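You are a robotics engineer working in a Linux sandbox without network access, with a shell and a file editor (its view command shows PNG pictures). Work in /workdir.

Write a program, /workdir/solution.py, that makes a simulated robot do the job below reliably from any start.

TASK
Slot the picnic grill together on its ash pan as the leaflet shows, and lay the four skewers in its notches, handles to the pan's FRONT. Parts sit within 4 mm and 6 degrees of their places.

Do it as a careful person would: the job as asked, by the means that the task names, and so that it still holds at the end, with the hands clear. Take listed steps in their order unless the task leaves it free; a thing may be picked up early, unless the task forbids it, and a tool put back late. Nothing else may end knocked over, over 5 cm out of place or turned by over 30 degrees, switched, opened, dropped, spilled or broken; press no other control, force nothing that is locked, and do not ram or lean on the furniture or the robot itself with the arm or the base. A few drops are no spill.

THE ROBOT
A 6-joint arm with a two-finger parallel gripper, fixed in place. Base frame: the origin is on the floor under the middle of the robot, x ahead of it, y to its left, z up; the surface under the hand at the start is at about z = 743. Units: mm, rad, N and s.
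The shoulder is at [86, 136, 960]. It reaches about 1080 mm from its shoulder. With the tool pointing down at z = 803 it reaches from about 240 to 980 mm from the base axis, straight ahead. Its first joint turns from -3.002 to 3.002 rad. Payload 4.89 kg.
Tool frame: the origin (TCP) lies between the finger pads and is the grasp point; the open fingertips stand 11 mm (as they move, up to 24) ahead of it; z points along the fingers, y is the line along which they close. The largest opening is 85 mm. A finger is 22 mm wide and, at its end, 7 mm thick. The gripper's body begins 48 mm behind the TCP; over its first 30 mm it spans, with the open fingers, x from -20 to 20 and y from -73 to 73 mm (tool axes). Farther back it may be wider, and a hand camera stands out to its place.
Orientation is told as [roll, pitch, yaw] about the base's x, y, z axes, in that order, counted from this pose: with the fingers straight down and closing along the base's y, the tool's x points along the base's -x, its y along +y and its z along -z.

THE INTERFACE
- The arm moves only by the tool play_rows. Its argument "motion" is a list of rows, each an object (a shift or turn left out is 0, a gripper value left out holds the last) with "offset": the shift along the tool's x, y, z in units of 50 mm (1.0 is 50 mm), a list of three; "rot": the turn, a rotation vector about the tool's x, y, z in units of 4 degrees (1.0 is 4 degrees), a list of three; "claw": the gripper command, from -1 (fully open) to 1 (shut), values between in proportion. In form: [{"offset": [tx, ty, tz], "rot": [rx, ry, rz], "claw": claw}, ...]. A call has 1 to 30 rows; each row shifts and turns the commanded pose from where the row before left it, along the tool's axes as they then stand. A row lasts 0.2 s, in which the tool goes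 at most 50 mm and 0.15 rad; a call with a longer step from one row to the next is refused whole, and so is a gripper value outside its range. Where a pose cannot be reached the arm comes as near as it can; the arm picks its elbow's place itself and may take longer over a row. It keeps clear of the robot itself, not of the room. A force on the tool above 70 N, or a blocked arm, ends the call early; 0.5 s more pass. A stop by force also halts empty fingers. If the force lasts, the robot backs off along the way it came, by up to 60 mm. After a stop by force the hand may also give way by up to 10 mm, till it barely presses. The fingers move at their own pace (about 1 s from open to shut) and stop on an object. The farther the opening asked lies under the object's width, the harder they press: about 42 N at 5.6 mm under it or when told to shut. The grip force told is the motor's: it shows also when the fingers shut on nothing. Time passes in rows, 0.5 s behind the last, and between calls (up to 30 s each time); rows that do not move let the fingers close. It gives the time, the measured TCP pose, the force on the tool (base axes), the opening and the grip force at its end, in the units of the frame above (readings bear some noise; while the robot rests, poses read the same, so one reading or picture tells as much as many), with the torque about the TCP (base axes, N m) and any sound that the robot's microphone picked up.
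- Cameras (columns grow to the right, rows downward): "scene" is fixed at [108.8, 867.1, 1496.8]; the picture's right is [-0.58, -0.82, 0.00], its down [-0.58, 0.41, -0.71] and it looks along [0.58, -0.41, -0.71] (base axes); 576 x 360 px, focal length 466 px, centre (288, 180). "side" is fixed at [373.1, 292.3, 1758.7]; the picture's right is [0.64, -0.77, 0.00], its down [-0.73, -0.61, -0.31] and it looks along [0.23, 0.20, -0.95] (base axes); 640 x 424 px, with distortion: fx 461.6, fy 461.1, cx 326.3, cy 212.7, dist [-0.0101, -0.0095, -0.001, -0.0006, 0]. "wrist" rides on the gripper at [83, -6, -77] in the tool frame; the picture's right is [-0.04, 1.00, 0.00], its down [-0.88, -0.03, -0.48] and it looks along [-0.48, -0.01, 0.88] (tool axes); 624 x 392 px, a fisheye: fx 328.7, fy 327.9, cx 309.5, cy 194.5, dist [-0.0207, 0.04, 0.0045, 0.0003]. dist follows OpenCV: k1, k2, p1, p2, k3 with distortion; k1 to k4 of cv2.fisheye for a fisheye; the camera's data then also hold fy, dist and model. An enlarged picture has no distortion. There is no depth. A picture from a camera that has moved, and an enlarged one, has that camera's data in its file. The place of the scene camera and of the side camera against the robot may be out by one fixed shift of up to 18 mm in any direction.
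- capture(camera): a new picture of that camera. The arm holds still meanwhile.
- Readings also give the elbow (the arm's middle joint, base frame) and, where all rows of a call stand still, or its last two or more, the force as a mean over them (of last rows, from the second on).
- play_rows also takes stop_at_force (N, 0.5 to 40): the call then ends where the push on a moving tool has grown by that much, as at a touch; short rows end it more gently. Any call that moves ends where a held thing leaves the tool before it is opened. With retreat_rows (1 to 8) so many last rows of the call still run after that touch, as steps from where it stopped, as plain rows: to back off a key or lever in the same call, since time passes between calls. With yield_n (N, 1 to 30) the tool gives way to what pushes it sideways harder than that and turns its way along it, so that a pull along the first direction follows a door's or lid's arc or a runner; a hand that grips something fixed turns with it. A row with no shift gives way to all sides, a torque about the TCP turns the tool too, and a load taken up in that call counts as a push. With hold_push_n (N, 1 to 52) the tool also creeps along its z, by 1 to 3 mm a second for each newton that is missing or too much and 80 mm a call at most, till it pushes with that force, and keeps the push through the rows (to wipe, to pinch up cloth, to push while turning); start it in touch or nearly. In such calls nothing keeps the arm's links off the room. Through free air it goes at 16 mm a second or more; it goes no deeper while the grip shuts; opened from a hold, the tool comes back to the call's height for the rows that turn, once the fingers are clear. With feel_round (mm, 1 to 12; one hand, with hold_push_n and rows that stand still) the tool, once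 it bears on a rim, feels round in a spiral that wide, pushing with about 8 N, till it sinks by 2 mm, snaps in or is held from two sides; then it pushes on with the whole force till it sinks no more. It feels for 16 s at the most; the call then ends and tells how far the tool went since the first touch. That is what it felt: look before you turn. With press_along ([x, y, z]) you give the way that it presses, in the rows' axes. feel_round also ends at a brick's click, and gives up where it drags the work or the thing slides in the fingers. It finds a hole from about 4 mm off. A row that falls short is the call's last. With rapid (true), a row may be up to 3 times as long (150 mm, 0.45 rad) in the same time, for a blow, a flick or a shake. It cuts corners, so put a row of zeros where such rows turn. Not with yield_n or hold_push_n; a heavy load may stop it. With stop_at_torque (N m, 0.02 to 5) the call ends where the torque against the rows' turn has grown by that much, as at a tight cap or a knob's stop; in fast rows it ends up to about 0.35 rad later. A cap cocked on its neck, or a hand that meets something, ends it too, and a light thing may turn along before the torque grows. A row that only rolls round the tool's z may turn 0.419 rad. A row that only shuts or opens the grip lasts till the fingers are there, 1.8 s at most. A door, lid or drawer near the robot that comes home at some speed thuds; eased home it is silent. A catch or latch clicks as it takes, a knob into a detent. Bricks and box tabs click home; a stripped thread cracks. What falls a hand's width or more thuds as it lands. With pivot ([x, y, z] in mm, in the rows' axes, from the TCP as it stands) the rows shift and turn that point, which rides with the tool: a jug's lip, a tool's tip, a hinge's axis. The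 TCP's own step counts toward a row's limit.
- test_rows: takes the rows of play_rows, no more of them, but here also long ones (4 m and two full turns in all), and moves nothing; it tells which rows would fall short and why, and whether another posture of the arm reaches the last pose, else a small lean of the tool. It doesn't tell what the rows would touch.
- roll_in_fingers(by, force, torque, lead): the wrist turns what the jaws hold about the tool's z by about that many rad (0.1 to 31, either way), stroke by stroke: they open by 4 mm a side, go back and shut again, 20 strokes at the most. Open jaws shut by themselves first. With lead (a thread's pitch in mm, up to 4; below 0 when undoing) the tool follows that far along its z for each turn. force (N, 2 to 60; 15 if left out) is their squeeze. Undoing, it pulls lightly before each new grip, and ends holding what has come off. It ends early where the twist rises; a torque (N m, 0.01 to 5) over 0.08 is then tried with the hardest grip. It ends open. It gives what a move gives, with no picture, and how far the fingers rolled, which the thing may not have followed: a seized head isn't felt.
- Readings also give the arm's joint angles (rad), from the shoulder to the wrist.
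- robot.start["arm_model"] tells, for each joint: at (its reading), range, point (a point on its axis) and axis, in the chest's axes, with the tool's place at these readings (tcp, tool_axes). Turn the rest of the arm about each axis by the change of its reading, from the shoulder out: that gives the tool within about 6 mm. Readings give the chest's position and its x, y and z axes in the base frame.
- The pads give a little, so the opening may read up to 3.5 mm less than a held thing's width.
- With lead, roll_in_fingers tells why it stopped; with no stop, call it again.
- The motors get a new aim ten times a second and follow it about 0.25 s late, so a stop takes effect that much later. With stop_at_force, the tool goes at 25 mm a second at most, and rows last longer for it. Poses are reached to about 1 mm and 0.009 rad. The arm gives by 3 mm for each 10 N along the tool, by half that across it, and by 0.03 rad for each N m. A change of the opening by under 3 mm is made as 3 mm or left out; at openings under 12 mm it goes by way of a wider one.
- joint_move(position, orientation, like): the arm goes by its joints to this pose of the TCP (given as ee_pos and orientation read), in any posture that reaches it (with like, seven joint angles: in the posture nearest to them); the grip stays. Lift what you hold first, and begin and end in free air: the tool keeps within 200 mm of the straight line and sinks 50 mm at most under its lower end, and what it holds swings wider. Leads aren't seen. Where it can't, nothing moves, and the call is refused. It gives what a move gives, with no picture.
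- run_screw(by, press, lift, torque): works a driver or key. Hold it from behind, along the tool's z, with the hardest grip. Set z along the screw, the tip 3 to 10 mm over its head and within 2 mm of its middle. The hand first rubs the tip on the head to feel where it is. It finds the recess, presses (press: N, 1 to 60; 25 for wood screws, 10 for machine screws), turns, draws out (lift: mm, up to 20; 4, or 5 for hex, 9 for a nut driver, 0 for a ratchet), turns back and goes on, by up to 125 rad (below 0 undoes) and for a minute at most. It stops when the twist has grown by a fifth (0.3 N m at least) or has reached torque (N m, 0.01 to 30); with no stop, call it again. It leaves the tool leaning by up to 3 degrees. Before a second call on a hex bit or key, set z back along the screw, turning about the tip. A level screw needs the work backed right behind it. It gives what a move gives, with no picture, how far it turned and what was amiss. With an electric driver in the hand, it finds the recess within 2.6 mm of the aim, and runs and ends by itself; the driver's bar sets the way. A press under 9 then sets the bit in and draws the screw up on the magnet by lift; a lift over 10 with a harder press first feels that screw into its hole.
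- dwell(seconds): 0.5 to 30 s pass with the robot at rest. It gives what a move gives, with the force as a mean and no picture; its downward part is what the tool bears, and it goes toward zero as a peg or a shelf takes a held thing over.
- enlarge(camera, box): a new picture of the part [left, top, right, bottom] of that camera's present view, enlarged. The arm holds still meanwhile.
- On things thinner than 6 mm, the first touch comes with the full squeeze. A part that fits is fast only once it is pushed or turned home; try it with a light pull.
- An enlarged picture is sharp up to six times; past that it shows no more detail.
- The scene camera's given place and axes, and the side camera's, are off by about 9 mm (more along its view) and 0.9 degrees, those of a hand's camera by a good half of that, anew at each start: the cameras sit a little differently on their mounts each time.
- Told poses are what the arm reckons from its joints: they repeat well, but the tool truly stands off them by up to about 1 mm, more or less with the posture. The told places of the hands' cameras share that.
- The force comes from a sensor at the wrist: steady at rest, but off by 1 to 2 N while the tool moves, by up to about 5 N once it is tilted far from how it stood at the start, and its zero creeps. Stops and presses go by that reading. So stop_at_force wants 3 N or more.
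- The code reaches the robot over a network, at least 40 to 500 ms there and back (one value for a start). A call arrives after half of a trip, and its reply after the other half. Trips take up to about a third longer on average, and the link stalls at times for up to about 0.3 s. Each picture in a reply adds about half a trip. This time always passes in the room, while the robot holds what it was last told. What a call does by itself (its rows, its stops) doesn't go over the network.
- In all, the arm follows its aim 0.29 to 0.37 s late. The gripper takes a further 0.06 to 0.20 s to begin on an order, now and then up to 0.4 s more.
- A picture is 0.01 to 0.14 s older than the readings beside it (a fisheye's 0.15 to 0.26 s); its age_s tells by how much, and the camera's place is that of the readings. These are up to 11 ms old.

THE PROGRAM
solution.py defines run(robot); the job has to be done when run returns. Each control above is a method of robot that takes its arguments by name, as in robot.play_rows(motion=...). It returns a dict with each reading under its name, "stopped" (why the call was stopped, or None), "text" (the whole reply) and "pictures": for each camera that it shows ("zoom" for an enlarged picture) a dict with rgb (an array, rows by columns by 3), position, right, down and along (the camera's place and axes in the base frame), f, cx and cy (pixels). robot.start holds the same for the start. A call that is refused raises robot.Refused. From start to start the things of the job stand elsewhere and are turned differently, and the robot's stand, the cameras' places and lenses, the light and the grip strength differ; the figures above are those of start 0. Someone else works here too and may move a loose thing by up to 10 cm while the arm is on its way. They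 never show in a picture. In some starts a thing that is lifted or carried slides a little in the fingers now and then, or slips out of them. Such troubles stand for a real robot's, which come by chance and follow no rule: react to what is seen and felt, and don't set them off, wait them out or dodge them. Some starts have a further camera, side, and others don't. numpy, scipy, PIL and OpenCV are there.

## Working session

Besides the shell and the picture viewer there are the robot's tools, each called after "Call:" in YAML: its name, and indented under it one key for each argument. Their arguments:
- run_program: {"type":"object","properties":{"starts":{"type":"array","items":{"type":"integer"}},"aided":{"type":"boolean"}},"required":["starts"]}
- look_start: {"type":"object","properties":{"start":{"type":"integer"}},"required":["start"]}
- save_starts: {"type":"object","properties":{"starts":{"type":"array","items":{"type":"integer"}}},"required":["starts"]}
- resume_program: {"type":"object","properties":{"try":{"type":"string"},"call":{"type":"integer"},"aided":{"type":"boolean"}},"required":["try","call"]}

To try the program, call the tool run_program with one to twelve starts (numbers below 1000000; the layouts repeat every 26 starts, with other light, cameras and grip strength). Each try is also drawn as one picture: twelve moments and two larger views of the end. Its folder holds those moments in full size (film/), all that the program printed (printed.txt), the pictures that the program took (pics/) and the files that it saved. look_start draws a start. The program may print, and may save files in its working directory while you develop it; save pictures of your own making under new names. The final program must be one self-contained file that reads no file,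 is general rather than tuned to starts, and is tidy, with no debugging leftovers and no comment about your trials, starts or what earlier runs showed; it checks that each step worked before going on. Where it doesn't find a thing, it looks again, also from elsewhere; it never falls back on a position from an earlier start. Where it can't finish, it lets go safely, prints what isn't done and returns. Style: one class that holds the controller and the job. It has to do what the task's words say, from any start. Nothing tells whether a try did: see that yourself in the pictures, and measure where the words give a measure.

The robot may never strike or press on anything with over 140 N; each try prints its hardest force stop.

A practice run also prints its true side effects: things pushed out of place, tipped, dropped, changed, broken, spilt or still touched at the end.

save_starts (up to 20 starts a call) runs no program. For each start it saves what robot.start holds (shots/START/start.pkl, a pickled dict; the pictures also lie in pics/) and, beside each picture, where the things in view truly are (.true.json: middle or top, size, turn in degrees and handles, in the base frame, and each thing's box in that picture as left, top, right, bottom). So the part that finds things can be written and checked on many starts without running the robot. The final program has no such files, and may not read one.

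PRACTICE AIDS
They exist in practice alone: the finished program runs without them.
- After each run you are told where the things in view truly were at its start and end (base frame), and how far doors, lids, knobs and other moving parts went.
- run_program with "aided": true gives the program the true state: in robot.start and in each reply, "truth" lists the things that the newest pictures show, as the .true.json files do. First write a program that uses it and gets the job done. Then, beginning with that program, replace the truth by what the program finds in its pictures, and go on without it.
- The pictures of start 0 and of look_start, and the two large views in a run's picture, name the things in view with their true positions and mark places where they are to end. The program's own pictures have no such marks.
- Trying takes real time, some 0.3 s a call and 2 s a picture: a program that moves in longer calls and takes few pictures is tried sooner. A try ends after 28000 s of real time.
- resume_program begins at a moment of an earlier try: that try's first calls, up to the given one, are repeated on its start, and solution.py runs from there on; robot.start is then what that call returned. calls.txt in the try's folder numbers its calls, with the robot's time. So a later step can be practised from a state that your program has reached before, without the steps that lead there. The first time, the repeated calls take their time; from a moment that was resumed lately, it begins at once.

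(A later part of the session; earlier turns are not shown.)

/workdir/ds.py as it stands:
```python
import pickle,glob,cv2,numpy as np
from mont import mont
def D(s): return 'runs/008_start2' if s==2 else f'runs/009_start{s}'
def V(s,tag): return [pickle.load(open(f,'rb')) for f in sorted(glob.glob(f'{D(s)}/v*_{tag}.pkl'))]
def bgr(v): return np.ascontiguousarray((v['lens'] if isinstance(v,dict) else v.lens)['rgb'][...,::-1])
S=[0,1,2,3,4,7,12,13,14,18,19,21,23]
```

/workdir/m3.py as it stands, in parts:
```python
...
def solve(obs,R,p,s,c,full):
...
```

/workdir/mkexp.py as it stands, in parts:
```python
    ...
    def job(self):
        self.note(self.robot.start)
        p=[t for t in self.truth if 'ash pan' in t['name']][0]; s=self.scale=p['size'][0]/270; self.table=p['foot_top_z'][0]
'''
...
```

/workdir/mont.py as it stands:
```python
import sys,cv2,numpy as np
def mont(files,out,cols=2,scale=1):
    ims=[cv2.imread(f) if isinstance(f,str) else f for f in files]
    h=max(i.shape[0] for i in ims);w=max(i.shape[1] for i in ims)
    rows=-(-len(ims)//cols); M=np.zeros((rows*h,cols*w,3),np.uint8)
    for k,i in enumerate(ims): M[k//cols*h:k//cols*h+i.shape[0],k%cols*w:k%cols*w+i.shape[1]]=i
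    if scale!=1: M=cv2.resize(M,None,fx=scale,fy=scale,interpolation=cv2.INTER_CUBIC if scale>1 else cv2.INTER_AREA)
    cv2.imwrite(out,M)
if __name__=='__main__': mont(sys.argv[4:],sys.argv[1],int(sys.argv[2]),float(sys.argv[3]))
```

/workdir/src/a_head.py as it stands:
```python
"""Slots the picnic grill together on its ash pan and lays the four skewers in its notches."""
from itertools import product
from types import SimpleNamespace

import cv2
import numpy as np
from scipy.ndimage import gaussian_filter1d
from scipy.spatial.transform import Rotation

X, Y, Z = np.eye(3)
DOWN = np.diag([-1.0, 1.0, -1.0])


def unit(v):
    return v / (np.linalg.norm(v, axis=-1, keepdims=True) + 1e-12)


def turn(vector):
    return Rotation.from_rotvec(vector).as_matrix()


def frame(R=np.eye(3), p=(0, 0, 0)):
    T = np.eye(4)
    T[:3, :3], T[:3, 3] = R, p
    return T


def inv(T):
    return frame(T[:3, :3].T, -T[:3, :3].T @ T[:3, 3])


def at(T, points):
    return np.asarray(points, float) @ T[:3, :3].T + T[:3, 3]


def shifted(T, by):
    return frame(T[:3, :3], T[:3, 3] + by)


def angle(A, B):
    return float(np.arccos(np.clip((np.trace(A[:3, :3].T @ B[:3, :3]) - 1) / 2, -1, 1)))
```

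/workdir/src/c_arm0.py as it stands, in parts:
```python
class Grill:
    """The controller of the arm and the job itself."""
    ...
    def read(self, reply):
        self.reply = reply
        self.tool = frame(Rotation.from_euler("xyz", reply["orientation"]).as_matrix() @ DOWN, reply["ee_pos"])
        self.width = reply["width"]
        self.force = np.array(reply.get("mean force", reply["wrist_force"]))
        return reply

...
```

View /workdir/pics/a.png

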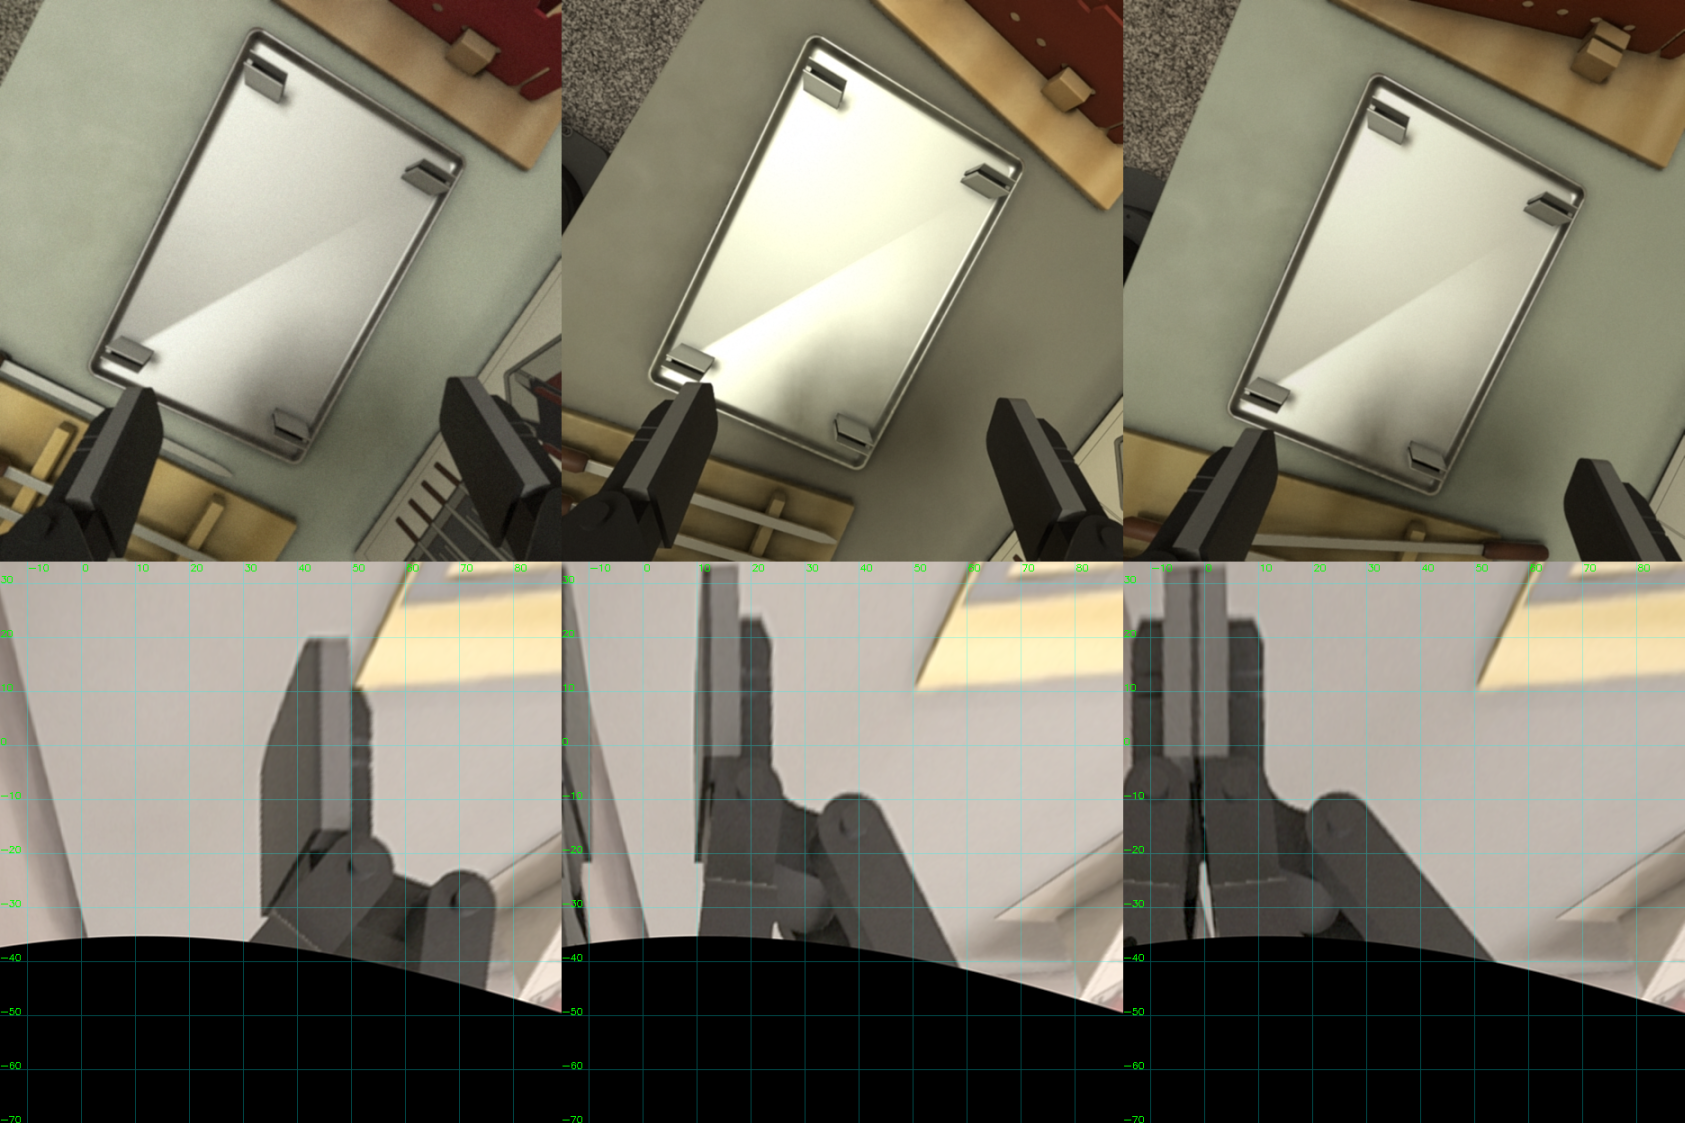

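```bash
cd /workdir; cat > src/b_shapes.py <<'E'
def corners(box):
    return np.array(list(product(*box)), float)


def mirrored(half):
    return half + [(-u, v) for u, v in half[::-1]]


def oblong(u0, u1, v0, v1):
    return [(u0, v0), (u1, v0), (u1, v1), (u0, v1)]


def hole(u, v):
    return [(u + 4.6 * np.sin(a), v + 4.6 * np.cos(a)) for a in np.arange(6) * np.pi / 3]


def sheet(loops, up, level, thickness, colour, radius=0.0, brighter=0, step=5.0):
    """Samples of the edges of a sheet that lies along x and up; its stuff is to the left of each loop.

    A row holds: point, tangent, outward direction, half the thickness as a vector, the edge's
    radius, its colour, and whether the picture has to get brighter outward.
    """
    through, rows = Y + Z - up, []
    for loop in loops:
        points = [u * X + v * up + level * through for u, v in loop]
        for a, b in zip(points, points[1:] + points[:1]):
            along, n = unit(b - a), max(1, int(np.linalg.norm(b - a) / step))
            outward = (along @ up) * X - (along @ X) * up
            rows += [[*(a + (i + 0.5) / n * (b - a)), *along, *outward, *through * thickness / 2, radius, colour, brighter]
                     for i in range(n)]
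    return rows


def shape(name, edges, faces, boxes, twin=None):
    """A kind of thing: its edges, spots of known colour, the boxes that it fills and the turn that leaves it the same."""
    edges, boxes = np.array(edges), np.array(boxes, float)
    bounds = np.stack([boxes[:, :, 0].min(0), boxes[:, :, 1].max(0)], 1)
    return SimpleNamespace(name=name, edges=edges, faces=np.array(faces, float), boxes=boxes, corners=corners(bounds),
                           middle=bounds.mean(1), twins=[np.eye(4)] + ([] if twin is None else [frame(turn(twin * np.pi))]))


# The kit as the leaflet draws it, in mm. Its true size is measured as one common scale.
PAN = shape("ash pan",
            sheet([oblong(-87, 87, -132, 132)[::-1]], Y, 4, 0, GREY, brighter=1, step=9)
            + sheet([oblong(-87, 87, -132, 132)], Y, 14, 0, GREY, brighter=1, step=9)
            + [row for y in (-105, 105) for row in
               sheet([oblong(52, 78.4, 4, 36), oblong(-78.4, -52, 4, 36)], Z, y, 9, GREY, brighter=1)],
            [(x, y, 4, GREY) for x in (-70, 0, 70) for y in (-120, -60, 0, 60, 120)],
            [[(-90, 90), (-135, 135), (0, 4)]]
            + [[x, (-135, 135), (0, 14)] for x in ((-90, -87), (87, 90))]
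            + [[(-90, 90), y, (0, 14)] for y in ((-135, -132), (132, 135))]
            + [[x, (y - 4.5, y + 4.5), (0, 36)] for x in ((-78.4, -52), (52, 78.4)) for y in (-105, 105)], Z)
END = shape("end plate",
            sheet([mirrored([(30, 40), (45, 0), (72, 0), (75, 4), (75, 40), (85, 40), (85, 114), (82, 120), (73.5, 120),
                             (69.5, 114), (69.5, 85), (66.5, 85), (66.5, 114), (62.5, 120)])]
                  + [hole(x, 97) for x in (-20, 0, 20)], Z, 0, 2, BLACK, brighter=1)
            + sheet([oblong(-50, 50, -14, -1)], Y, 54, 2, GREY),
            [(x, 0, z, BLACK) for x in (-77, -55, -33, 33, 55, 77) for z in (62, 80, 108)]
            + [(x, 0, 33, BLACK) for x in (-65, -45, 45, 65)],
            [[(-85, 85), (-1, 1), (40, 120)], [(-75, -38), (-1, 1), (0, 40)], [(38, 75), (-1, 1), (0, 40)],
             [(-50, 50), (-14, -1), (53, 55)]])
SIDE = shape("side plate",
             sheet([mirrored([(99.5, 0), (103.5, 6), (103.5, 35), (106.5, 35), (106.5, 6), (110.5, 0), (119, 0), (122, 6),
                              (122, 64), (119, 70), (80, 70), (77, 61), (67, 61), (64, 70), (32, 70), (29, 61), (19, 61),
                              (16, 70)])] + [hole(x, 20) for x in range(-72, 73, 24)], Z, 0, 2, RED),
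             [(x, 0, z, RED) for x in (-115, -88, -60, -36, -12, 12, 36, 60, 88, 115) for z in (30, 52)],
             [[(-122, 122), (-1, 1), (0, 70)]], Z)
GRATE = shape("grate",
              sheet([oblong(-102, 102, -65, 65)] + [oblong(x - 3, x + 3, -48, 48)[::-1]
                                                    for x in (-90, -72, -54, -36, 36, 54, 72, 90)], Y, 1, 2, GREY, step=8)
              + sheet([oblong(-20, 20, 2, 30)], Z, 0, 4, BLACK, step=8),
              [(x, y, 2, GREY) for x in (-97, -63, -25, 25, 63, 97) for y in (-56, 0, 56)],
              [[(-102, 102), (-65, 65), (0, 2)], [(-20, 20), (-2, 2), (2, 30)]], Z)
SKEWER = shape("skewer",
               sheet([oblong(-122, -70, -0.1, 0.1)], Y, 0, 0, BROWN, radius=7, step=2.5)
               + [row for row in sheet([oblong(-126, -66, -4, 4)], Y, 0, 9, BROWN, step=1.3) if row[4]]
               + [row for row in sheet([[(-66, -4), (114, -4), (126, -1), (126, 1), (114, 4), (-66, 4)]], Y, 0, 2, GREY)
                  if row[0] > -66],
               [(x, 0, 0, BROWN) for x in range(-123, -67, 3)] + [(x, 0, 0, GREY) for x in range(-62, 124, 8)],
               [[(-126, -66), (-7, 7), (-7, 7)], [(-66, 126), (-4, 4), (-1, 1)]], X)


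def camera_frame(picture):
    axes = np.stack([picture["right"], picture["down"], picture["along"]], 1)
    return frame(Rotation.from_matrix(axes).as_matrix(), picture["position"])


def pixels(picture, points):
    """Where points, given in the camera's axes, lie in its picture."""
    flat = points[:, :2] / np.maximum(points[:, 2:], 1.0)
    if picture.get("model") == "fisheye":
        r = np.linalg.norm(flat, axis=1, keepdims=True) + 1e-12
        flat = flat / r * np.arctan(r) * np.polyval([*picture["dist"][::-1], 1], np.arctan(r) ** 2)
    return flat * [picture["f"], picture.get("fy", picture["f"])] + [picture["cx"], picture["cy"]]


def fingertips(opening):
    """How far the fingertips stand ahead of the TCP."""
    return 24 - 13 * (max(opening, 0) / 85) ** 2.3


def gripper_boxes(opening):
    """The boxes that the gripper fills, in the tool frame."""
    y, tip = opening / 2, fingertips(opening)
    finger = [[(-11, 11), (y, y + 7), (tip - 38, tip)], [(-8, 8), (y + 7, y + 13), (tip - 38, tip - 6)],
              [(-15, 15), (y + 3, y + 36), (tip - 54, tip - 38)], [(-18, 18), (y / 2 + 4, y / 2 + 53), (-48, tip - 54)]]
    finger += [[x, (-y[1], -y[0]), z] for x, y, z in finger]
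    return finger + [[(-20, 20), (-66 - y / 6, 66 + y / 6), (-78, -48)], [(-40, 40), (-60, 60), (-100, -72)],
                     [(-42, 42), (-42, 42), (-290, -100)]]


E
cat > src/d_see.py <<'E'

    # ------------------------------------------------------------------ pictures

    def develop(self, picture, camera="wrist"):
        """Makes a view of a picture: its colours, its edges, and what the gripper hides of it."""
        view = SimpleNamespace(lens=picture, camera=camera, told=camera_frame(picture), distances={})
        view.K = np.array([[picture["f"], 0, picture["cx"]], [0, picture["f"], picture["cy"]], [0, 0, 1]])
        rgb = cv2.GaussianBlur(picture["rgb"].astype(np.float32), (0, 0), 0.9)
        light = rgb.mean(2)
        white = np.percentile(light, 80)
        r, g, b = np.moveaxis(rgb, 2, 0)
        view.colours = np.stack([r > 1.7 * g + 3,
                                 (light < 0.55 * white) & (r < 1.4 * g + 6) & (b > 0.62 * g - 4),
                                 (light < 0.7 * white) & (r > 1.25 * g + 2),
                                 (r < 1.3 * g + 3) & (b > 0.66 * g - 2)]).astype(np.uint8)
        dx, dy = (cv2.Sobel(rgb, cv2.CV_32F, 1 - k, k, scale=1 / 8) for k in (0, 1))
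        view.slopes = np.dstack([(dx * dx).sum(2), (dx * dy).sum(2), (dy * dy).sum(2), light])
        view.grain = max(float(np.sqrt(np.percentile(view.slopes[..., 0] + view.slopes[..., 2], 35))), 0.6)
        view.hidden = np.ones(light.shape, np.uint8)
        view.hidden[3:-3, 3:-3] = 0
        for box in gripper_boxes(self.width):
            points = at(inv(self.eye(view)) @ self.tool, corners(np.array(box) + [-1.5, 1.5]))
            if points[:, 2].min() > 25:
                cv2.fillConvexPoly(view.hidden, cv2.convexHull(pixels(picture, points).astype(np.int32)), 1)
        return view

    def eye(self, view):
        return view.told @ self.camera_error[view.camera]

    def distances(self, view, colour):
        """For each pixel, how far it is to an edge of this colour (in each of 8 directions) and to the colour itself."""
        if colour not in view.distances:
            xx, xy, yy = np.moveaxis(view.slopes[..., :3], 2, 0)
            a, b, c = (cv2.GaussianBlur(m, (0, 0), 2.2) for m in (xx, xy, yy))
            across, strength = 0.5 * np.arctan2(2 * b, a - c), np.sqrt(xx + yy)
            edge = (strength > 2.5 * view.grain) & (np.hypot(a - c, 2 * b) > 0.8 * (a + c))
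            v, u = np.indices(edge.shape, np.float32)
            for side in (-1, 1):
                edge &= strength >= cv2.remap(strength, u + side * np.cos(across), v + side * np.sin(across), cv2.INTER_LINEAR)
            edge &= cv2.dilate(view.colours[colour], np.ones((5, 5))) > 0
            masks = [edge & (abs(np.sin(across + np.pi / 2 - k * np.pi / 8)) < 0.3) for k in range(8)]
            maps = [cv2.distanceTransform((mask == 0).astype(np.uint8), cv2.DIST_L2, 3) for mask in masks + [view.colours[colour]]]
            maps = np.where(view.hidden, 255, np.minimum(np.rint(maps), 254)).astype(np.uint8)
            v, u = np.nonzero(edge & (view.hidden == 0))
            view.distances[colour] = maps, np.stack([u, v, across[v, u]], 1)
        return view.distances[colour]

    # ------------------------------------------------------------------ fitting shapes to pictures

    def points(self, thing, local=None):
        return at(thing.pose, self.scale * np.asarray(thing.kind.corners if local is None else local, float))

    def covered(self, points, eye, things):
        """Which points lie behind one of these things, as seen from the eye."""
        covered = np.zeros(len(points), bool)
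        for thing in things:
            back = inv(thing.pose)
            start = at(back, points)
            ray = unit(at(back, eye) - start) + 1e-9
            reach = (self.scale * thing.kind.boxes[:, None] - start[..., None]) / ray[..., None]
            enter, leave = reach.min(3).max(2), reach.max(3).min(2)
            covered |= ((enter < leave) & (enter > 1.0)).any(0)
        return covered

    def match(self, thing, view, reach, others):
        """Pairs the thing's visible edges with edges of the picture that lie within reach (mm) of them."""
        edges, eye, R = thing.kind.edges, self.eye(view), thing.pose[:3, :3]
        middle = self.points(thing, edges[:, :3])
        along, outward, half = (edges[:, i:i + 3] @ R.T for i in (3, 6, 9))
        normal = np.cross(unit(middle - eye[:3, 3]), along)
        seen = np.linalg.norm(normal, axis=1) > 0.3
        normal = unit(normal) * np.where((normal * outward).sum(1) > 0, 1, -1)[:, None]
        rim = middle + self.scale * (half * np.sign((half * normal).sum(1))[:, None] + normal * edges[:, 12:13])
        uv, ahead, beside = (pixels(view.lens, at(inv(eye), p)) for p in (rim, rim + along, rim + normal))
        u, v = np.clip(np.rint(uv), 0, np.array(view.hidden.shape[::-1]) - 1).astype(int).T
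        seen &= (view.hidden[v, u] == 0) & (at(inv(eye), rim)[:, 2] > 20)
        seen[seen] = ~self.covered(middle[seen], eye[:3, 3], [thing] + [t for t in others if t is not thing])
        edges, rim, uv, t = edges[seen], rim[seen], uv[seen], unit(ahead - uv)[seen]
        if len(rim) < 3:
            return None
        n = t[:, ::-1] * [1, -1]
        n *= np.where((n * (beside[seen] - uv)).sum(1) > 0, 1, -1)[:, None]
        zoom = view.lens["f"] / np.median(at(inv(eye), rim)[:, 2])
        span = max(2.5, reach * zoom)
        steps = np.arange(-int(span) - 4, int(span) + 5)
        grid = (uv[:, None] + steps[:, None] * n[:, None]).astype(np.float32)
        slopes = sum(cv2.remap(view.slopes, grid + (k * t[:, None]).astype(np.float32), None, cv2.INTER_LINEAR)
                     for k in (-1.5, 0, 1.5)) / 3
        across, lengthwise = ((slopes[..., :3] * np.stack([d[:, 0] ** 2, 2 * d[:, 0] * d[:, 1], d[:, 1] ** 2], 1)[:, None]).sum(2)
                              for d in (n, t))
        strength = np.sqrt(np.maximum(across, 0))
        u, v = np.moveaxis(np.clip(np.rint(grid), 0, np.array(view.hidden.shape[::-1]) - 1).astype(int), 2, 0)
        own = view.colours[edges[:, 13:14].astype(int), v, u]
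        before, after = np.roll(strength, 1, 1), np.roll(strength, -1, 1)
        rise = np.roll(slopes[..., 3], -1, 1) - np.roll(slopes[..., 3], 1, 1)
        good = ((strength >= before) & (strength > after) & (strength > 1.8 * view.grain) & (across > 4 * lengthwise)
                & (np.roll(own, 1, 1) + np.roll(own, 2, 1) + np.roll(own, 3, 1) > 0) & (rise * edges[:, 14:15] >= 0)
                & (abs(steps) <= span) & (view.hidden[v, u] == 0))
        merit = good * np.sqrt(strength) * (1.5 - np.roll(own, -3, 1) / 2) * np.exp(-(steps / span) ** 2)
        i, j = np.nonzero(good.any(1))[0], merit.argmax(1)[good.any(1)]
        offset = steps[j] + 0.5 * (before - after)[i, j] / (before + after - 2 * strength)[i, j]
        lines = np.c_[n[i], -(n[i] * uv[i]).sum(1) - offset]
        return SimpleNamespace(thing=thing, view=view, local=at(inv(thing.pose), rim[i]) / self.scale,
                               planes=unit(lines @ view.K), seen=np.nonzero(seen)[0], found=np.nonzero(seen)[0][i],
                               close=abs(offset) < max(1.2, 0.9 * zoom))

    def fit(self, things, views, slack, reaches=(6, 3, 2, 1.5), camera=None, others=None):
        """Moves things onto their edges in the views. The slack is how far each turn and shift is expected to go.

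        With a camera's name, that camera's place is corrected as well; with the hand's, also the kit's scale.
        Each thing is given its support, the share of its visible edges that the views show.
        """
        others = self.things if others is None else others
        size = 6 * len(things)
        loose = {None: [1e-6] * 7, "wrist": [0.012] * 3 + [4] * 3 + [0.1], "scene": [0.02] * 3 + [20] * 3 + [1e-6]}[camera]
        stiffness, moved = 1 / np.array(list(slack) * len(things) + loose) ** 2, np.zeros(size + 7)
        for reach in (*reaches, 0):
            matches = [m for thing in things for view in views if (m := self.match(thing, view, reach or 1.2, others))]
            if not reach or sum(len(m.local) for m in matches) < 8:
                break
            for _ in range(5):
                rows, misses = [], []
                for m in matches:
                    eye, local = self.eye(m.view), self.scale * m.local
                    seen = at(inv(eye) @ m.thing.pose, local)
                    normal = m.planes @ eye[:3, :3].T @ m.thing.pose[:3, :3]
                    row, first = np.zeros((len(seen), size + 7)), 6 * [t is m.thing for t in things].index(True)
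                    row[:, first:first + 6] = np.c_[np.cross(local - self.scale * m.thing.kind.middle, normal), normal]
                    row[:, size:] = np.c_[np.cross(m.planes, seen), -m.planes, (normal * m.local).sum(1)]
                    weight = 0.6 / (0.2 + np.linalg.norm(seen, axis=1) / m.view.lens["f"])
                    rows.append(row * weight[:, None])
                    misses.append((m.planes * seen).sum(1) * weight)
                J, miss = np.vstack(rows), np.concatenate(misses)
                trust = 1 / (1 + (miss / max(0.3, 1.5 * np.median(abs(miss)))) ** 2)
                step = -np.linalg.solve(J.T * trust @ J + np.diag(stiffness), J.T * trust @ miss + stiffness * moved)
                moved += step
                for thing, part in zip(things, step[:size].reshape(-1, 6)):
                    middle = self.scale * thing.kind.middle
                    thing.pose = thing.pose @ frame(turn(part[:3]), middle + part[3:] - turn(part[:3]) @ middle)
                if camera:
                    self.camera_error[camera] = self.camera_error[camera] @ frame(turn(step[size:-4]), step[-4:-1])
                    self.scale += step[-1]
        for thing in things:
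            thing.matches = [m for m in matches if m.thing is thing]
            thing.support = sum(m.close.sum() for m in thing.matches) / (sum(len(m.seen) for m in thing.matches) + 15)
        return min(thing.support for thing in things)

    # ------------------------------------------------------------------ finding things

    def guesses(self, kind, view, count):
        """Poses in which a thing may rest with one of its edges on an edge of the view."""
        edges, eye, draw = kind.edges[kind.edges[:, 13] == kind.edges[0, 13]], self.eye(view), self.chance
        spots = self.distances(view, int(edges[0, 13]))[1]
        if len(spots) == 0:
            return np.zeros((0, 4, 4))
        u, v, across = draw.choice(spots, count).T
        edge = draw.choice(edges, count)
        astray = draw.random(count) < 0.5
        tilt = np.zeros((count, 3))
        if kind in (END, SIDE):
            tilt[:, 0] = astray * np.clip(draw.uniform(-2, 2, count), -np.pi / 2, np.pi / 2 + (kind is END) * 0.2)
        elif kind is SKEWER:
            tilt[:, 1] = astray * draw.normal(0, 0.25, count)
        R = turn(tilt)
        rays = np.c_[u, v, np.ones(count)] @ np.linalg.inv(view.K).T @ eye[:3, :3].T
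        plane = np.cross(rays, np.c_[-np.sin(across), np.cos(across), np.zeros(count)] @ eye[:3, :3].T)
        t = np.einsum("nij,nj->ni", R, edge[:, 3:6])
        a, b = (plane * t)[:, :2].sum(1), plane[:, 1] * t[:, 0] - plane[:, 0] * t[:, 1]
        cosine = -plane[:, 2] * t[:, 2] / (np.hypot(a, b) + 1e-9)
        R = turn(np.outer(np.arctan2(b, a) + draw.choice([-1, 1], count) * np.arccos(np.clip(cosine, -1, 1)), Z)) @ R
        point = self.scale * np.einsum("nij,nj->ni", R, edge[:, :3])
        lowest = self.scale * (R[:, 2] @ np.vstack([corners(box) for box in kind.boxes]).T).min(1)
        rest = np.where(draw.random(count) < 0.25, draw.uniform(0, 120, count), draw.uniform(-2, 18, count))
        height = self.table + (0 if kind is PAN else rest) - lowest + point[:, 2]
        poses = np.tile(np.eye(4), (count, 1, 1))
        poses[:, :3, :3] = R
        poses[:, :3, 3] = eye[:3, 3] + rays * ((height - eye[2, 3]) / rays[:, 2])[:, None] - point
        return poses[(abs(cosine) < 1) & (rays[:, 2] < -0.2)]

    def likeness(self, kind, poses, views, blur):
        """How well the views show a thing in each of these poses, forgiving about blur pixels."""
        edges = kind.edges[::max(1, len(kind.edges) // 70)]
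        local = np.c_[self.scale * np.vstack([edges[:, :3], kind.faces[:, :3]]), np.ones(len(edges) + len(kind.faces))]
        colours = np.r_[edges[:, 13], kind.faces[:, 3]].astype(int)
        worth = np.r_[1 / (1 + (np.arange(255) / blur) ** 2), 0.35].astype(np.float32)
        total = np.zeros(len(poses))
        for view in views:
            M = (view.K @ inv(self.eye(view))[:3] @ poses).astype(np.float32)
            p, t = M @ local.T.astype(np.float32), M[:, :, :3] @ edges[:, 3:6].T.astype(np.float32)
            u, v = (p[:, k] / np.maximum(p[:, 2], 1) for k in (0, 1))
            layer = np.full(u.shape, 8)
            heading = np.arctan2(t[:, 1] - v[:, :len(edges)] * t[:, 2], t[:, 0] - u[:, :len(edges)] * t[:, 2])
            layer[:, :len(edges)] = (heading * (8 / np.pi) + 8.5).astype(int) % 8
            u, v = (np.clip(w + 0.5, 0, side - 1).astype(int) for w, side in zip((u, v), view.hidden.shape[::-1]))
            for colour in set(colours):
                k = colours == colour
                total += worth[self.distances(view, colour)[0][layer[:, k], v[:, k], u[:, k]]].sum(1)
        return total / len(local) / len(views)

    def gap(self, points, thing):
        """How far each point is from the thing; below zero inside it."""
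        local = at(inv(thing.pose), points)
        boxes = self.scale * thing.kind.boxes[:, None]
        beyond = np.maximum(boxes[..., 0] - local, local - boxes[..., 1])
        return (np.linalg.norm(np.maximum(beyond, 0), axis=2) + np.minimum(beyond.max(2), 0)).min(0)

    def same(self, a, b):
        return a.kind is b.kind and (self.gap(self.points(a, a.kind.faces[:, :3]), b) < (2 if a.kind is SKEWER else 8)).mean() > 0.5

    def find(self, kind, views, count, least=0.45):
        """Searches the views for up to count things of a kind that aren't known yet, and adds them to those known."""
        poses = np.concatenate([self.guesses(kind, view, 30000 // len(views)) for view in views])
        middle = self.scale * kind.middle
        for blur, keep, tries in ((5, 300, 20), (4, 150, 30), (3, 80, 40), (2.5, 50, 50), (2, 40, 50), (2, 8 + 3 * count, 0)):
            if len(poses) == 0:
                return []
            poses = poses[np.argsort(-self.likeness(kind, poses, views, blur))]
            cell = np.c_[(poses[:, :3, :3] @ middle + poses[:, :3, 3]) / (12 if tries else 24), 3 * poses[:, 2, 2]]
            poses = poses[np.sort(np.unique(np.rint(cell), axis=0, return_index=True)[1])[:keep]]
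            jog = self.chance.normal(size=(len(poses) * tries, 6)) * (self.chance.random((len(poses) * tries, 6)) < 0.5)
            jog *= blur * np.array([0.015 if kind in (END, SIDE) else 0.002, 0.006 if kind is SKEWER else 0.002, 0.008, 1.2, 0.8, 0.8])
            moves = np.tile(np.eye(4), (len(jog), 1, 1))
            if tries:
                moves[:, :3, :3] = turn(jog[:, :3])
                moves[:, :3, 3] = jog[:, 3:] + middle - moves[:, :3, :3] @ middle
                poses = np.concatenate([poses, np.repeat(poses, tries, 0) @ moves])
        if kind is END:
            poses = np.concatenate([poses, poses @ HALF_TURN])
        candidates, found = [Thing(kind=kind, pose=pose) for pose in poses], []
        for thing in candidates:
            self.fit([thing], views, self.slack(kind), (5, 2.5))
        while candidates and len(found) < count:
            best = max(candidates, key=lambda thing: sum(m.close.sum() - 0.4 * len(m.seen) for m in thing.matches))
            candidates = [thing for thing in candidates if thing is not best]
            if best.support > least and not any(self.same(best, thing) for thing in self.things):
                found.append(best)
                self.things.append(best)
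        return found

    @staticmethod
    def slack(kind):
        if kind is PAN:
            return [0.001, 0.001, 0.1, 10, 10, 3]
        return [0.01 if kind is SKEWER else 0.1, 0.1, 0.1, 10, 10, 10]
E
cat > h.py <<'E'
# offline harness
import types,time,re
from ds import *
src=open('src/a_head.py').read()+open('src/b_shapes.py').read()+'class Grill:\n'+open('src/d_see.py').read()
exec(src)
KN={'pan':PAN,'end':END,'side':SIDE,'grate':GRATE,'skewer':SKEWER}
def new():
    g=Grill(); g.camera_error={'wrist':np.eye(4),'scene':np.eye(4)}; g.scale=1.01; g.table=740.; g.things=[]; g.chance=np.random.default_rng(0); return g
def pin(p,f=300):
    if p.get('model')!='fisheye': return p
    v,u=np.indices((624,624)); uv=pixels(p,np.stack([(u-312)/f*10,(v-312)/f*10,10+0*u],-1).reshape(-1,3)).reshape(624,624,2).astype(np.float32)
    q={k:p[k] for k in('position','right','down','along')}; q.update(f=f,cx=312,cy=312,rgb=cv2.remap(p['rgb'],uv,None,cv2.INTER_CUBIC,borderMode=cv2.BORDER_REPLICATE),out=(uv[...,1]<0)|(uv[...,1]>391)); return q
def dev(g,d):
    g.tool=d['tool']; g.width=d['width']; p=pin(d['lens']); v=g.develop(p,d.get('camera','wrist')); v.truth=d['truth']
    if 'out' in p: v.hidden|=p['out'].astype(np.uint8)
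    return v
def tru(truth,kind):
    return [t for t in truth if {'skewer':'flat skewer'}.get(kind.name,kind.name) in t['name']]
def err(g,th,truth):
    c=g.points(th,th.kind.middle); l=tru(truth,th.kind)
    if not l: return 'none'
    t=min(l,key=lambda t:np.linalg.norm(c-t['centre'])); per=360 if th.kind in(END,SKEWER) else 180
    dy=(np.degrees(np.arctan2(th.pose[1,0],th.pose[0,0]))-t['yaw']-(90 if th.kind in(PAN,SKEWER) else 0)+per/2)%per-per/2
    e=c-t['centre']
    return f"[{e[0]:.1f} {e[1]:.1f} {e[2]:.1f} y{dy:.1f} t{np.degrees(np.arccos(np.clip(th.pose[2,2],-1,1))):.0f}/{t['tilt']} s{th.support:.2f}]"
def draw(g,v,things):
    im=bgr(v).copy(); im[v.hidden>0]//=2; im[v.hidden>0,0]+=60
    for th in things:
        m=g.match(th,v,1.2,g.things)
        if not m: continue
        ok=set(m.found[m.close]); uv=pixels(v.lens,at(inv(g.eye(v)),g.points(th,th.kind.edges[m.seen,:3])))
        for i,p in zip(m.seen,uv): cv2.circle(im,tuple((p*8).astype(int).tolist()),9,(0,255,0) if i in ok else (255,0,255),-1,cv2.LINE_AA,3)
    return im
E
python - <<'E'
a=open('/workdir/src/a_head.py').read()
a=a.replace('from scipy.ndimage import gaussian_filter1d\n','').replace('DOWN = np.diag([-1.0, 1.0, -1.0])\n','''DOWN = np.diag([-1.0, 1.0, -1.0])
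HALF_TURN = np.diag([-1.0, -1.0, 1.0, 1.0])
RED, BLACK, BROWN, GREY = range(4)
Thing = type("Thing", (SimpleNamespace,), {"__eq__": object.__eq__, "__hash__": object.__hash__})
''')
open('/workdir/src/a_head.py','w').write(a)
b=open('/workdir/src/b_shapes.py').read().replace('return SimpleNamespace(name=name','return Thing(name=name').replace('\n                           middle=bounds','\n                 middle=bounds')
open('/workdir/src/b_shapes.py','w').write(b)
E
cat > t2.py <<'E'
from h import *
import sys
for s in (S if len(sys.argv)<2 else map(int,sys.argv[1:])):
    g=new(); t0=time.time(); vs=[dev(g,d) for d in V(s,'over')]; T=sum([v.truth for v in vs],[])
    f=g.find(GRATE,vs,1,.1); o=[err(g,t,T) for t in f]
    if not f: print(s,'nograte'); continue
    gr=f[0]; cs=[dev(g,d) for d in V(s,'cal')]
    g.things=[]; f=g.find(GRATE,cs[:1],1); gr=f[0]; o.append(err(g,gr,T))
    g.fit([gr],cs,[.1]*3+[30]*3,(8,8,6,4,3,2,1.5),'wrist'); o.append(err(g,gr,T))
    g.table=gr.pose[2,3]-8*g.scale
    print(s,*o,round(g.scale,3),round(tru(T,PAN)[0]['size'][0]/270,3),g.camera_error['wrist'][:3,3].round(1),round(g.table-tru(T,PAN)[0]['foot_top_z'][0],1),round(time.time()-t0))
    pickle.dump((g.camera_error,g.scale,g.table),open(f'pics/cal{s}.pkl','wb'))
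E
python t2.py
```

```text
0 [-12.9 -11.1 8.1 y0.9 t1/1 s0.64] [-8.0 -7.5 10.3 y0.3 t2/1 s0.84] [-9.4 -8.8 -0.6 y0.8 t1/1 s0.61] 1.023 1.048 [-3.5  0.3  3.5] -0.2 2
1 [-0.7 -0.1 -11.8 y0.1 t3/0 s0.86] [1.7 2.1 -16.7 y-0.2 t0/0 s0.91] [-0.3 -0.5 -0.5 y-0.4 t0/0 s0.94] 0.98 0.981 [ 1.9  4.8 -5.6] 0.9 2
2 [3.9 0.8 -6.7 y0.5 t3/0 s0.73] [4.6 -0.2 2.5 y0.2 t0/0 s0.91] [-0.5 -1.0 -0.4 y0.2 t0/0 s0.94] 1.019 1.015 [-1.6 -3.3 -2.8] 0.1 2
3 [2.8 -17.1 -10.7 y1.3 t2/0 s0.57] [2.0 -4.2 -17.5 y0.3 t1/0 s0.94] [-0.1 -2.5 -7.2 y-0.4 t0/0 s0.72] 0.962 0.948 [ 1.5 -3.7  7.3] -5.3 2
4 [-2.3 2.8 18.7 y-0.2 t2/1 s0.66] [-2.3 0.6 11.6 y-0.2 t1/1 s0.89] [0.4 -0.0 0.1 y-0.1 t1/1 s0.89] 1.065 1.063 [ 0.3  2.5 -7.1] 1.6 2
7 [8.1 4.4 -8.7 y0.1 t3/0 s0.71] [5.0 1.7 7.1 y0.1 t1/0 s0.94] [1.2 0.4 -2.7 y0.3 t1/0 s0.78] 1.047 1.026 [-4.4 -7.4 -4.6] -1.8 2
12 [-3.1 -8.4 8.1 y-1.3 t3/0 s0.68] [-2.1 -8.3 10.3 y-0.9 t1/0 s0.91] [-4.0 -6.1 2.5 y-0.6 t1/0 s0.58] 1.006 1.044 [-2.1  5.7  6.1] 4.3 2
13 [2.3 -0.9 -6.3 y-0.1 t2/0 s0.67] [3.8 -4.4 -18.9 y0.2 t1/0 s0.91] [-0.3 0.6 -3.2 y0.4 t0/0 s0.89] 0.989 1.007 [ 1.3  3.5 -9.9] -1.9 2
14 [3.8 -3.5 -2.3 y0.1 t3/0 s0.65] [-3.4 -4.4 7.6 y0.9 t0/0 s0.89] [0.2 0.5 0.3 y1.0 t0/0 s0.93] 1.034 1.03 [ 5.   2.  -0.5] 0.5 2
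18 [-4.6 -6.3 12.6 y-0.7 t1/0 s0.85] [-5.0 -7.0 9.9 y-0.6 t0/0 s0.91] [-9.0 -3.5 -4.1 y-0.7 t1/0 s0.66] 0.991 1.026 [-3.  -3.8 16.6] -3.9 1
19 [2.7 -2.4 -2.4 y0.2 t0/0 s0.89] [3.9 0.7 0.4 y0.2 t0/0 s0.94] [-0.5 -0.3 -0.7 y0.4 t0/0 s0.95] 0.996 0.993 [-1.8 -6.2  3.9] 0.4 1
21 [-7.9 10.8 -5.0 y1.2 t2/0 s0.83] [-5.1 8.0 -5.8 y1.2 t1/0 s0.94] [0.0 0.2 -0.5 y0.6 t0/0 s0.97] 1.006 1.007 [ 2.1  4.9 -0.7] 0.4 2
23 [154.8 361.6 2.9 y-6.2 t1/0 s0.25] [8.0 -2.3 -10.5 y0.2 t0/0 s0.93] [5.6 -5.9 -6.2 y-0.3 t1/0 s0.67] 1.0 0.967 [-3.7 -4.2 -1.7] -6.2 2
```

```bash
cd /workdir; python - <<'E'
a=open('src/d_see.py').read()
i=a.index('    def fit(self'); j=a.index('    # ------------------------------------------------------------------ finding things')
new='''    def solve(self, things, matches, slack, camera=None, moved=0.0, rounds=5):
        """Moves things onto their matched edges. The slack is how far each turn and shift is expected to go.

        With a camera's name, that camera's place is corrected as well; with the hand's, also the kit's scale.
        """
        size = 6 * len(things)
        loose = {None: [1e-6] * 7, "wrist": [0.012] * 3 + [4] * 3 + [0.1], "scene": [0.02] * 3 + [20] * 3 + [1e-6]}[camera]
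        stiffness = 1 / np.array(list(slack) * len(things) + loose) ** 2
        for _ in range(rounds if sum(len(m.local) for m in matches) >= 8 else 0):
            rows, misses = [], []
            for m in matches:
                eye, local = self.eye(m.view), self.scale * m.local
                seen = at(inv(eye) @ m.thing.pose, local)
                normal = m.planes @ eye[:3, :3].T @ m.thing.pose[:3, :3]
                row, first = np.zeros((len(seen), size + 7)), 6 * things.index(m.thing)
                row[:, first:first + 6] = np.c_[np.cross(local - self.scale * m.thing.kind.middle, normal), normal]
                row[:, size:] = np.c_[np.cross(m.planes, seen), -m.planes, (normal * m.local).sum(1)]
                weight = 0.6 / (0.2 + np.linalg.norm(seen, axis=1) / m.view.lens["f"])
                rows.append(row * weight[:, None])
                misses.append((m.planes * seen).sum(1) * weight)
            J, miss = np.vstack(rows), np.concatenate(misses)
            trust = 1 / (1 + (miss / max(0.3, 1.5 * np.median(abs(miss)))) ** 2)
            step = -np.linalg.solve(J.T * trust @ J + np.diag(stiffness), J.T * trust @ miss + stiffness * moved)
            moved = moved + step
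            for thing, part in zip(things, step[:size].reshape(-1, 6)):
                middle = self.scale * thing.kind.middle
                thing.pose = thing.pose @ frame(turn(part[:3]), middle + part[3:] - turn(part[:3]) @ middle)
            if camera:
                self.camera_error[camera] = self.camera_error[camera] @ frame(turn(step[size:-4]), step[-4:-1])
                self.scale += step[-1]
        return moved

    def fit(self, thing, views, reaches=(6, 3, 2, 1.5), slack=None):
        """Fits a thing to the views and gives its support: the share of its visible edges that they show."""
        if slack is None:
            slack = {PAN: [0.0002, 0.0002, 0.1, 10, 10, 0.2], SKEWER: [0.002, 0.1, 0.1, 10, 10, 10]}.get(thing.kind, FREE)
        moved = 0.0
        for reach in (*reaches, None):
            thing.matches = [m for view in views if (m := self.match(thing, view, reach or 1.2))]
            if reach:
                moved = self.solve([thing], thing.matches, slack, moved=moved)
        shown, visible = sum(m.close.sum() for m in thing.matches), sum(len(m.seen) for m in thing.matches)
        thing.support, thing.evidence = shown / (visible + 15), shown - 0.4 * visible
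        return thing.support

'''
a=a[:i]+new+a[j:]
a=a.replace('def match(self, thing, view, reach, others):','def match(self, thing, view, reach):').replace('[thing] + [t for t in others if t is not thing])','{thing, *self.things})')
a=a.replace("self.fit([thing], views, self.slack(kind), (5, 2.5))","self.fit(thing, views, (5, 2.5))").replace("key=lambda thing: sum(m.close.sum() - 0.4 * len(m.seen) for m in thing.matches))","key=lambda thing: thing.evidence)")
a=a[:a.index('\n    @staticmethod')]
open('src/d_see.py','w').write(a)
b=open('src/a_head.py').read().replace('RED, BLACK','FREE = [0.1, 0.1, 0.1, 10, 10, 10]\nRED, BLACK'); open('src/a_head.py','w').write(b)
E
sed -i 's/g.match(th,v,1.2,g.things)/g.match(th,v,1.2)/' h.py
cat > t2.py <<'E'
from h import *
import sys
ims=[]
for s in (S if len(sys.argv)<2 else map(int,sys.argv[1:])):
    g=new(); t0=time.time(); ds=V(s,'over'); T=sum([d['truth'] for d in ds],[])
    cs=[dev(g,d) for d in V(s,'cal')]; ms=[]; gr=None
    for v in cs:
        g.things=[]
        for t in g.find(GRATE,[v],1):
            gr=gr or t
            if t.pose[:3,0]@gr.pose[:3,0]<0: t.pose=t.pose@HALF_TURN
            g.fit(t,[v]); t.matches[0].thing=gr; ms+=t.matches
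    g.things=[gr]; g.solve([gr],ms,FREE,'wrist',rounds=25); g.fit(gr,cs,())
    g.table=gr.pose[2,3]-9*g.scale
    print(s,len(ms),err(g,gr,T),round(g.scale,3),round(tru(T,PAN)[0]['size'][0]/270,3),g.camera_error['wrist'][:3,3].round(1),round(g.table-tru(T,PAN)[0]['foot_top_z'][0],1),round(time.time()-t0))
    pickle.dump((g.camera_error,g.scale,g.table),open(f'pics/cal{s}.pkl','wb'))
    vs=[dev(g,d) for d in ds]
    for k,n in ((PAN,1),(SIDE,2),(END,2),(SKEWER,4)): print('   ',k.name[:4],*[err(g,t,T) for t in g.find(k,vs,n,.2)],end='')
    print()
E
python t2.py
```

```text
0 4 [-0.6 -0.3 0.6 y0.2 t1/1 s0.88] 1.047 1.048 [ 5.6  1.9 -1.3] -0.5 2
    ash  [2.7 0.4 -6.1 y-0.7 t0/0 s0.54]    side [1.6 -0.1 -3.9 y0.1 t2/0 s0.52] [1.0 -0.9 -3.3 y0.5 t1/0 s0.53]    end  [-433.5 -125.9 -19.1 y178.2 t33/5 s0.50] [-423.2 -143.0 32.8 y-2.6 t33/5 s0.44]    skew [-1.9 -1.6 1.6 y0.1 t1/0 s0.70] [-0.7 -3.4 -7.3 y-0.5 t3/0 s0.62] [-2.1 -2.3 2.8 y0.1 t1/0 s0.64] [-2.0 -1.8 3.6 y0.2 t2/0 s0.63]
1 4 [-0.3 -0.5 -0.5 y-0.4 t0/0 s0.94] 0.98 0.981 [ 1.9  4.8 -5.6] -0.0 2
    ash  [-1.9 -0.9 -0.5 y-0.3 t0/0 s0.63]    side [-0.8 -0.4 -1.1 y-0.0 t1/0 s0.54] [-0.3 0.1 -2.6 y-0.3 t1/0 s0.46]    end  [-8.7 330.0 -18.8 y71.1 t0/1 s0.53] [-11.3 359.6 -23.8 y71.6 t0/1 s0.53]    skew [-1.3 0.1 -0.8 y-0.1 t1/0 s0.83] [-1.3 0.2 -1.1 y-0.3 t0/0 s0.82] [-1.1 -0.8 -1.0 y-0.3 t1/0 s0.79] [-1.4 -1.8 -10.9 y-1.2 t6/0 s0.76]
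2 4 [-0.5 -1.0 -0.4 y0.2 t0/0 s0.94] 1.02 1.015 [-1.6 -3.3 -2.9] -0.9 2
    ash  [-1.2 -2.0 -0.6 y0.3 t0/0 s0.67]    side [0.3 -3.5 0.4 y0.3 t1/0 s0.61] [-0.4 -3.1 0.5 y0.0 t1/0 s0.58]    end  [0.4 -2.4 -1.0 y0.0 t3/1 s0.60] [-337.0 -40.4 -4.8 y-3.9 t29/1 s0.54]    skew [-1.8 -2.0 0.5 y-0.4 t0/0 s0.88] [-1.8 -2.5 -0.5 y-0.3 t1/0 s0.91] [-2.2 -2.2 -0.5 y-0.3 t1/0 s0.90] [-1.5 -2.1 -0.4 y-0.3 t1/0 s0.80]
3 4 [-1.2 -0.0 -0.4 y-0.3 t0/0 s0.97] 0.952 0.948 [3.9 0.1 3.6] 0.8 2
    ash  [-1.0 -1.9 -0.3 y-0.5 t1/0 s0.66]    side [0.2 -2.6 0.2 y0.8 t1/0 s0.57] [1.7 1.4 1.3 y0.0 t9/0 s0.33]    end  [-616.0 23.0 -11.4 y-54.1 t0/1 s0.60] [-399.7 -16.3 34.0 y-179.7 t30/1 s0.39]    skew [-2.5 -1.6 1.7 y-0.3 t2/2 s0.88] [-7.8 0.4 16.2 y-0.5 t1/2 s0.54] [7.5 2.8 -10.0 y0.9 t2/2 s0.50] [-11.0 5.9 0.9 y-0.7 t2/2 s0.44]
4 4 [0.4 -0.0 0.1 y-0.1 t1/1 s0.89] 1.065 1.063 [ 0.3  2.5 -7.1] 0.6 2
    ash  [0.6 -1.4 -0.5 y-0.3 t0/0 s0.66]    side [1.4 -0.3 -0.3 y-0.4 t1/0 s0.53] [1.2 -0.6 0.2 y-0.2 t1/0 s0.49]    end  [-643.6 28.1 -2.2 y126.4 t1/1 s0.56] [-622.6 73.3 -10.3 y-55.3 t1/1 s0.50]    skew [1.0 -1.4 0.1 y-0.2 t2/0 s0.77] [0.8 -0.7 0.3 y0.2 t1/0 s0.77] [0.5 -1.4 0.4 y-0.2 t1/0 s0.74] [4.9 -0.4 -19.9 y-0.1 t2/0 s0.64]
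7 4 [-0.6 1.3 -0.2 y0.0 t0/0 s0.96] 1.026 1.026 [ 2.3 -6.3 -2.2] 0.2 2
    ash  [-2.4 -0.5 0.3 y-0.4 t1/0 s0.50]    side [-1.3 0.2 -0.6 y0.6 t1/0 s0.47]    end  [-2.1 -0.1 -0.8 y0.8 t3/1 s0.50] [-336.8 -87.5 32.4 y172.7 t28/1 s0.36]    skew [-1.1 0.7 1.8 y-0.1 t1/0 s0.81] [-1.2 0.7 0.9 y-0.2 t0/0 s0.78] [-0.6 0.2 -0.6 y0.0 t2/1 s0.68] [-0.6 0.0 -8.7 y-0.5 t5/0 s0.70]
12 4 [0.1 -0.6 0.8 y-0.2 t0/0 s0.94] 1.046 1.044 [ 2.9 -3.7 -3.7] 0.7 2
    ash  [3.5 -0.2 -2.1 y1.0 t1/0 s0.41]    side [-1.7 0.6 -2.5 y0.9 t1/0 s0.54] [-0.8 1.5 -4.5 y1.8 t2/0 s0.48]    end  [-607.7 42.8 -16.2 y110.5 t0/2 s0.57] [-565.3 -10.4 15.6 y110.5 t0/2 s0.39]    skew [-0.4 -0.6 3.7 y-0.2 t0/0 s0.88] [-1.4 -1.1 3.3 y0.4 t1/0 s0.87] [-0.5 -1.1 3.0 y-0.1 t0/0 s0.88] [-1.3 -0.7 3.4 y-0.1 t2/0 s0.86]
13 4 [-0.4 -1.9 -3.7 y-0.8 t1/0 s0.85] 0.983 1.007 [ 5.   1.9 -7.7] -3.3 2
    ash  [5.9 -5.6 -11.7 y-1.1 t1/0 s0.41]    side [5.6 -5.3 -13.6 y-2.6 t1/0 s0.55] [-20.7 -16.3 -19.8 y-1.1 t27/0 s0.30]    end  [20.3 337.6 -27.3 y55.7 t0/1 s0.54] [-8.3 266.2 -4.2 y55.3 t1/1 s0.49]    skew [-5.2 -2.8 -4.1 y-0.7 t0/0 s0.85] [-3.7 -4.0 -5.9 y-1.0 t1/0 s0.74] [-5.6 -1.1 11.1 y-0.6 t4/0 s0.63] [0.6 -6.7 -22.3 y-1.1 t1/0 s0.61]
14 4 [0.1 0.5 0.2 y1.1 t0/0 s0.92] 1.034 1.03 [ 4.8  1.9 -0.5] -0.7 2
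    ash  [-1.4 1.9 -2.1 y1.2 t1/0 s0.51]    side [-5.3 1.1 2.4 y2.0 t2/0 s0.50] [-6.2 0.8 3.3 y2.0 t2/0 s0.48]    end  [-691.5 50.7 -6.8 y139.2 t1/1 s0.58] [-683.4 41.0 -15.8 y-42.5 t1/1 s0.56]    skew [2.6 0.4 -1.0 y0.9 t1/0 s0.63] [0.6 0.1 -0.4 y1.1 t1/0 s0.63] [3.6 -2.5 -10.3 y-0.1 t4/0 s0.53] [-84.4 123.4 -5.3 y94.2 t1/0 s0.36]
18 4 [0.3 0.7 0.9 y-0.2 t0/0 s0.94] 1.028 1.026 [ 4.6 -3.6  3.6] -0.8 2
    ash  [-0.1 0.7 -2.3 y-0.7 t1/0 s0.58]    side [-0.7 0.5 -0.7 y0.0 t1/0 s0.56] [-0.7 0.3 0.1 y0.2 t2/0 s0.56]    end  [-36.6 384.0 -11.0 y-115.2 t1/1 s0.58] [-59.6 312.7 12.1 y65.3 t1/1 s0.57]    skew [-0.5 0.0 1.9 y-0.2 t1/0 s0.84] [-0.8 0.5 2.0 y0.3 t1/0 s0.84] [-0.3 -0.3 1.0 y-0.4 t1/1 s0.78] [-0.2 -0.1 2.3 y-0.2 t2/0 s0.85]
19 4 [-0.5 -0.3 -0.6 y0.4 t0/0 s0.95] 0.996 0.993 [-1.8 -6.2  3.8] -0.5 2
    ash  [-1.1 -2.1 -0.5 y-0.4 t0/0 s0.51]    side [0.2 6.5 -1.5 y-0.5 t12/0 s0.38] [0.1 -0.8 0.9 y0.0 t1/0 s0.35]    end  [79.1 408.8 -23.0 y61.2 t0/2 s0.57] [-556.3 109.7 -15.1 y-48.4 t0/2 s0.56]    skew [2.2 -0.7 -0.7 y0.1 t7/7 s0.82] [-0.9 -1.1 -1.2 y0.4 t1/0 s0.86] [0.1 -1.3 -2.6 y0.3 t1/0 s0.86] [2.4 3.9 7.4 y-2.7 t12/7 s0.62]
21 4 [0.0 0.2 -0.5 y0.6 t0/0 s0.97] 1.006 1.007 [ 2.1  4.9 -0.7] -0.7 2
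    ash  [-3.7 -2.4 3.7 y0.6 t1/0 s0.49]    side [-3.2 -0.3 -2.8 y0.8 t1/0 s0.41]    end  [-689.4 147.3 -10.2 y-61.4 t0/1 s0.50] [-674.8 120.1 51.6 y-61.4 t0/1 s0.47]    skew [-74.6 121.7 -13.6 y88.7 t1/0 s0.52] [-73.1 75.6 -20.0 y91.3 t5/0 s0.50] [-80.5 121.8 0.6 y89.2 t0/0 s0.41] [71.0 335.5 -12.0 y0.1 t1/0 s0.39]
23 4 [0.9 0.6 -0.1 y0.1 t0/0 s0.95] 0.972 0.967 [ 1.7 -1.5 -0.1] -0.4 2
    ash  [0.3 -0.4 -2.6 y-0.6 t0/0 s0.59]    side [2.0 0.8 -2.4 y0.0 t1/0 s0.60] [2.2 0.8 -2.3 y0.1 t1/0 s0.58]    end  [-43.4 309.4 81.6 y76.3 t0/1 s0.43] [53.8 520.2 -14.8 y76.3 t0/1 s0.43]    skew [0.8 398.0 -13.4 y-23.7 t1/5 s0.37] [0.8 400.6 -17.0 y-26.4 t3/5 s0.29] [8.5 470.5 56.5 y156.2 t1/5 s0.20]
```

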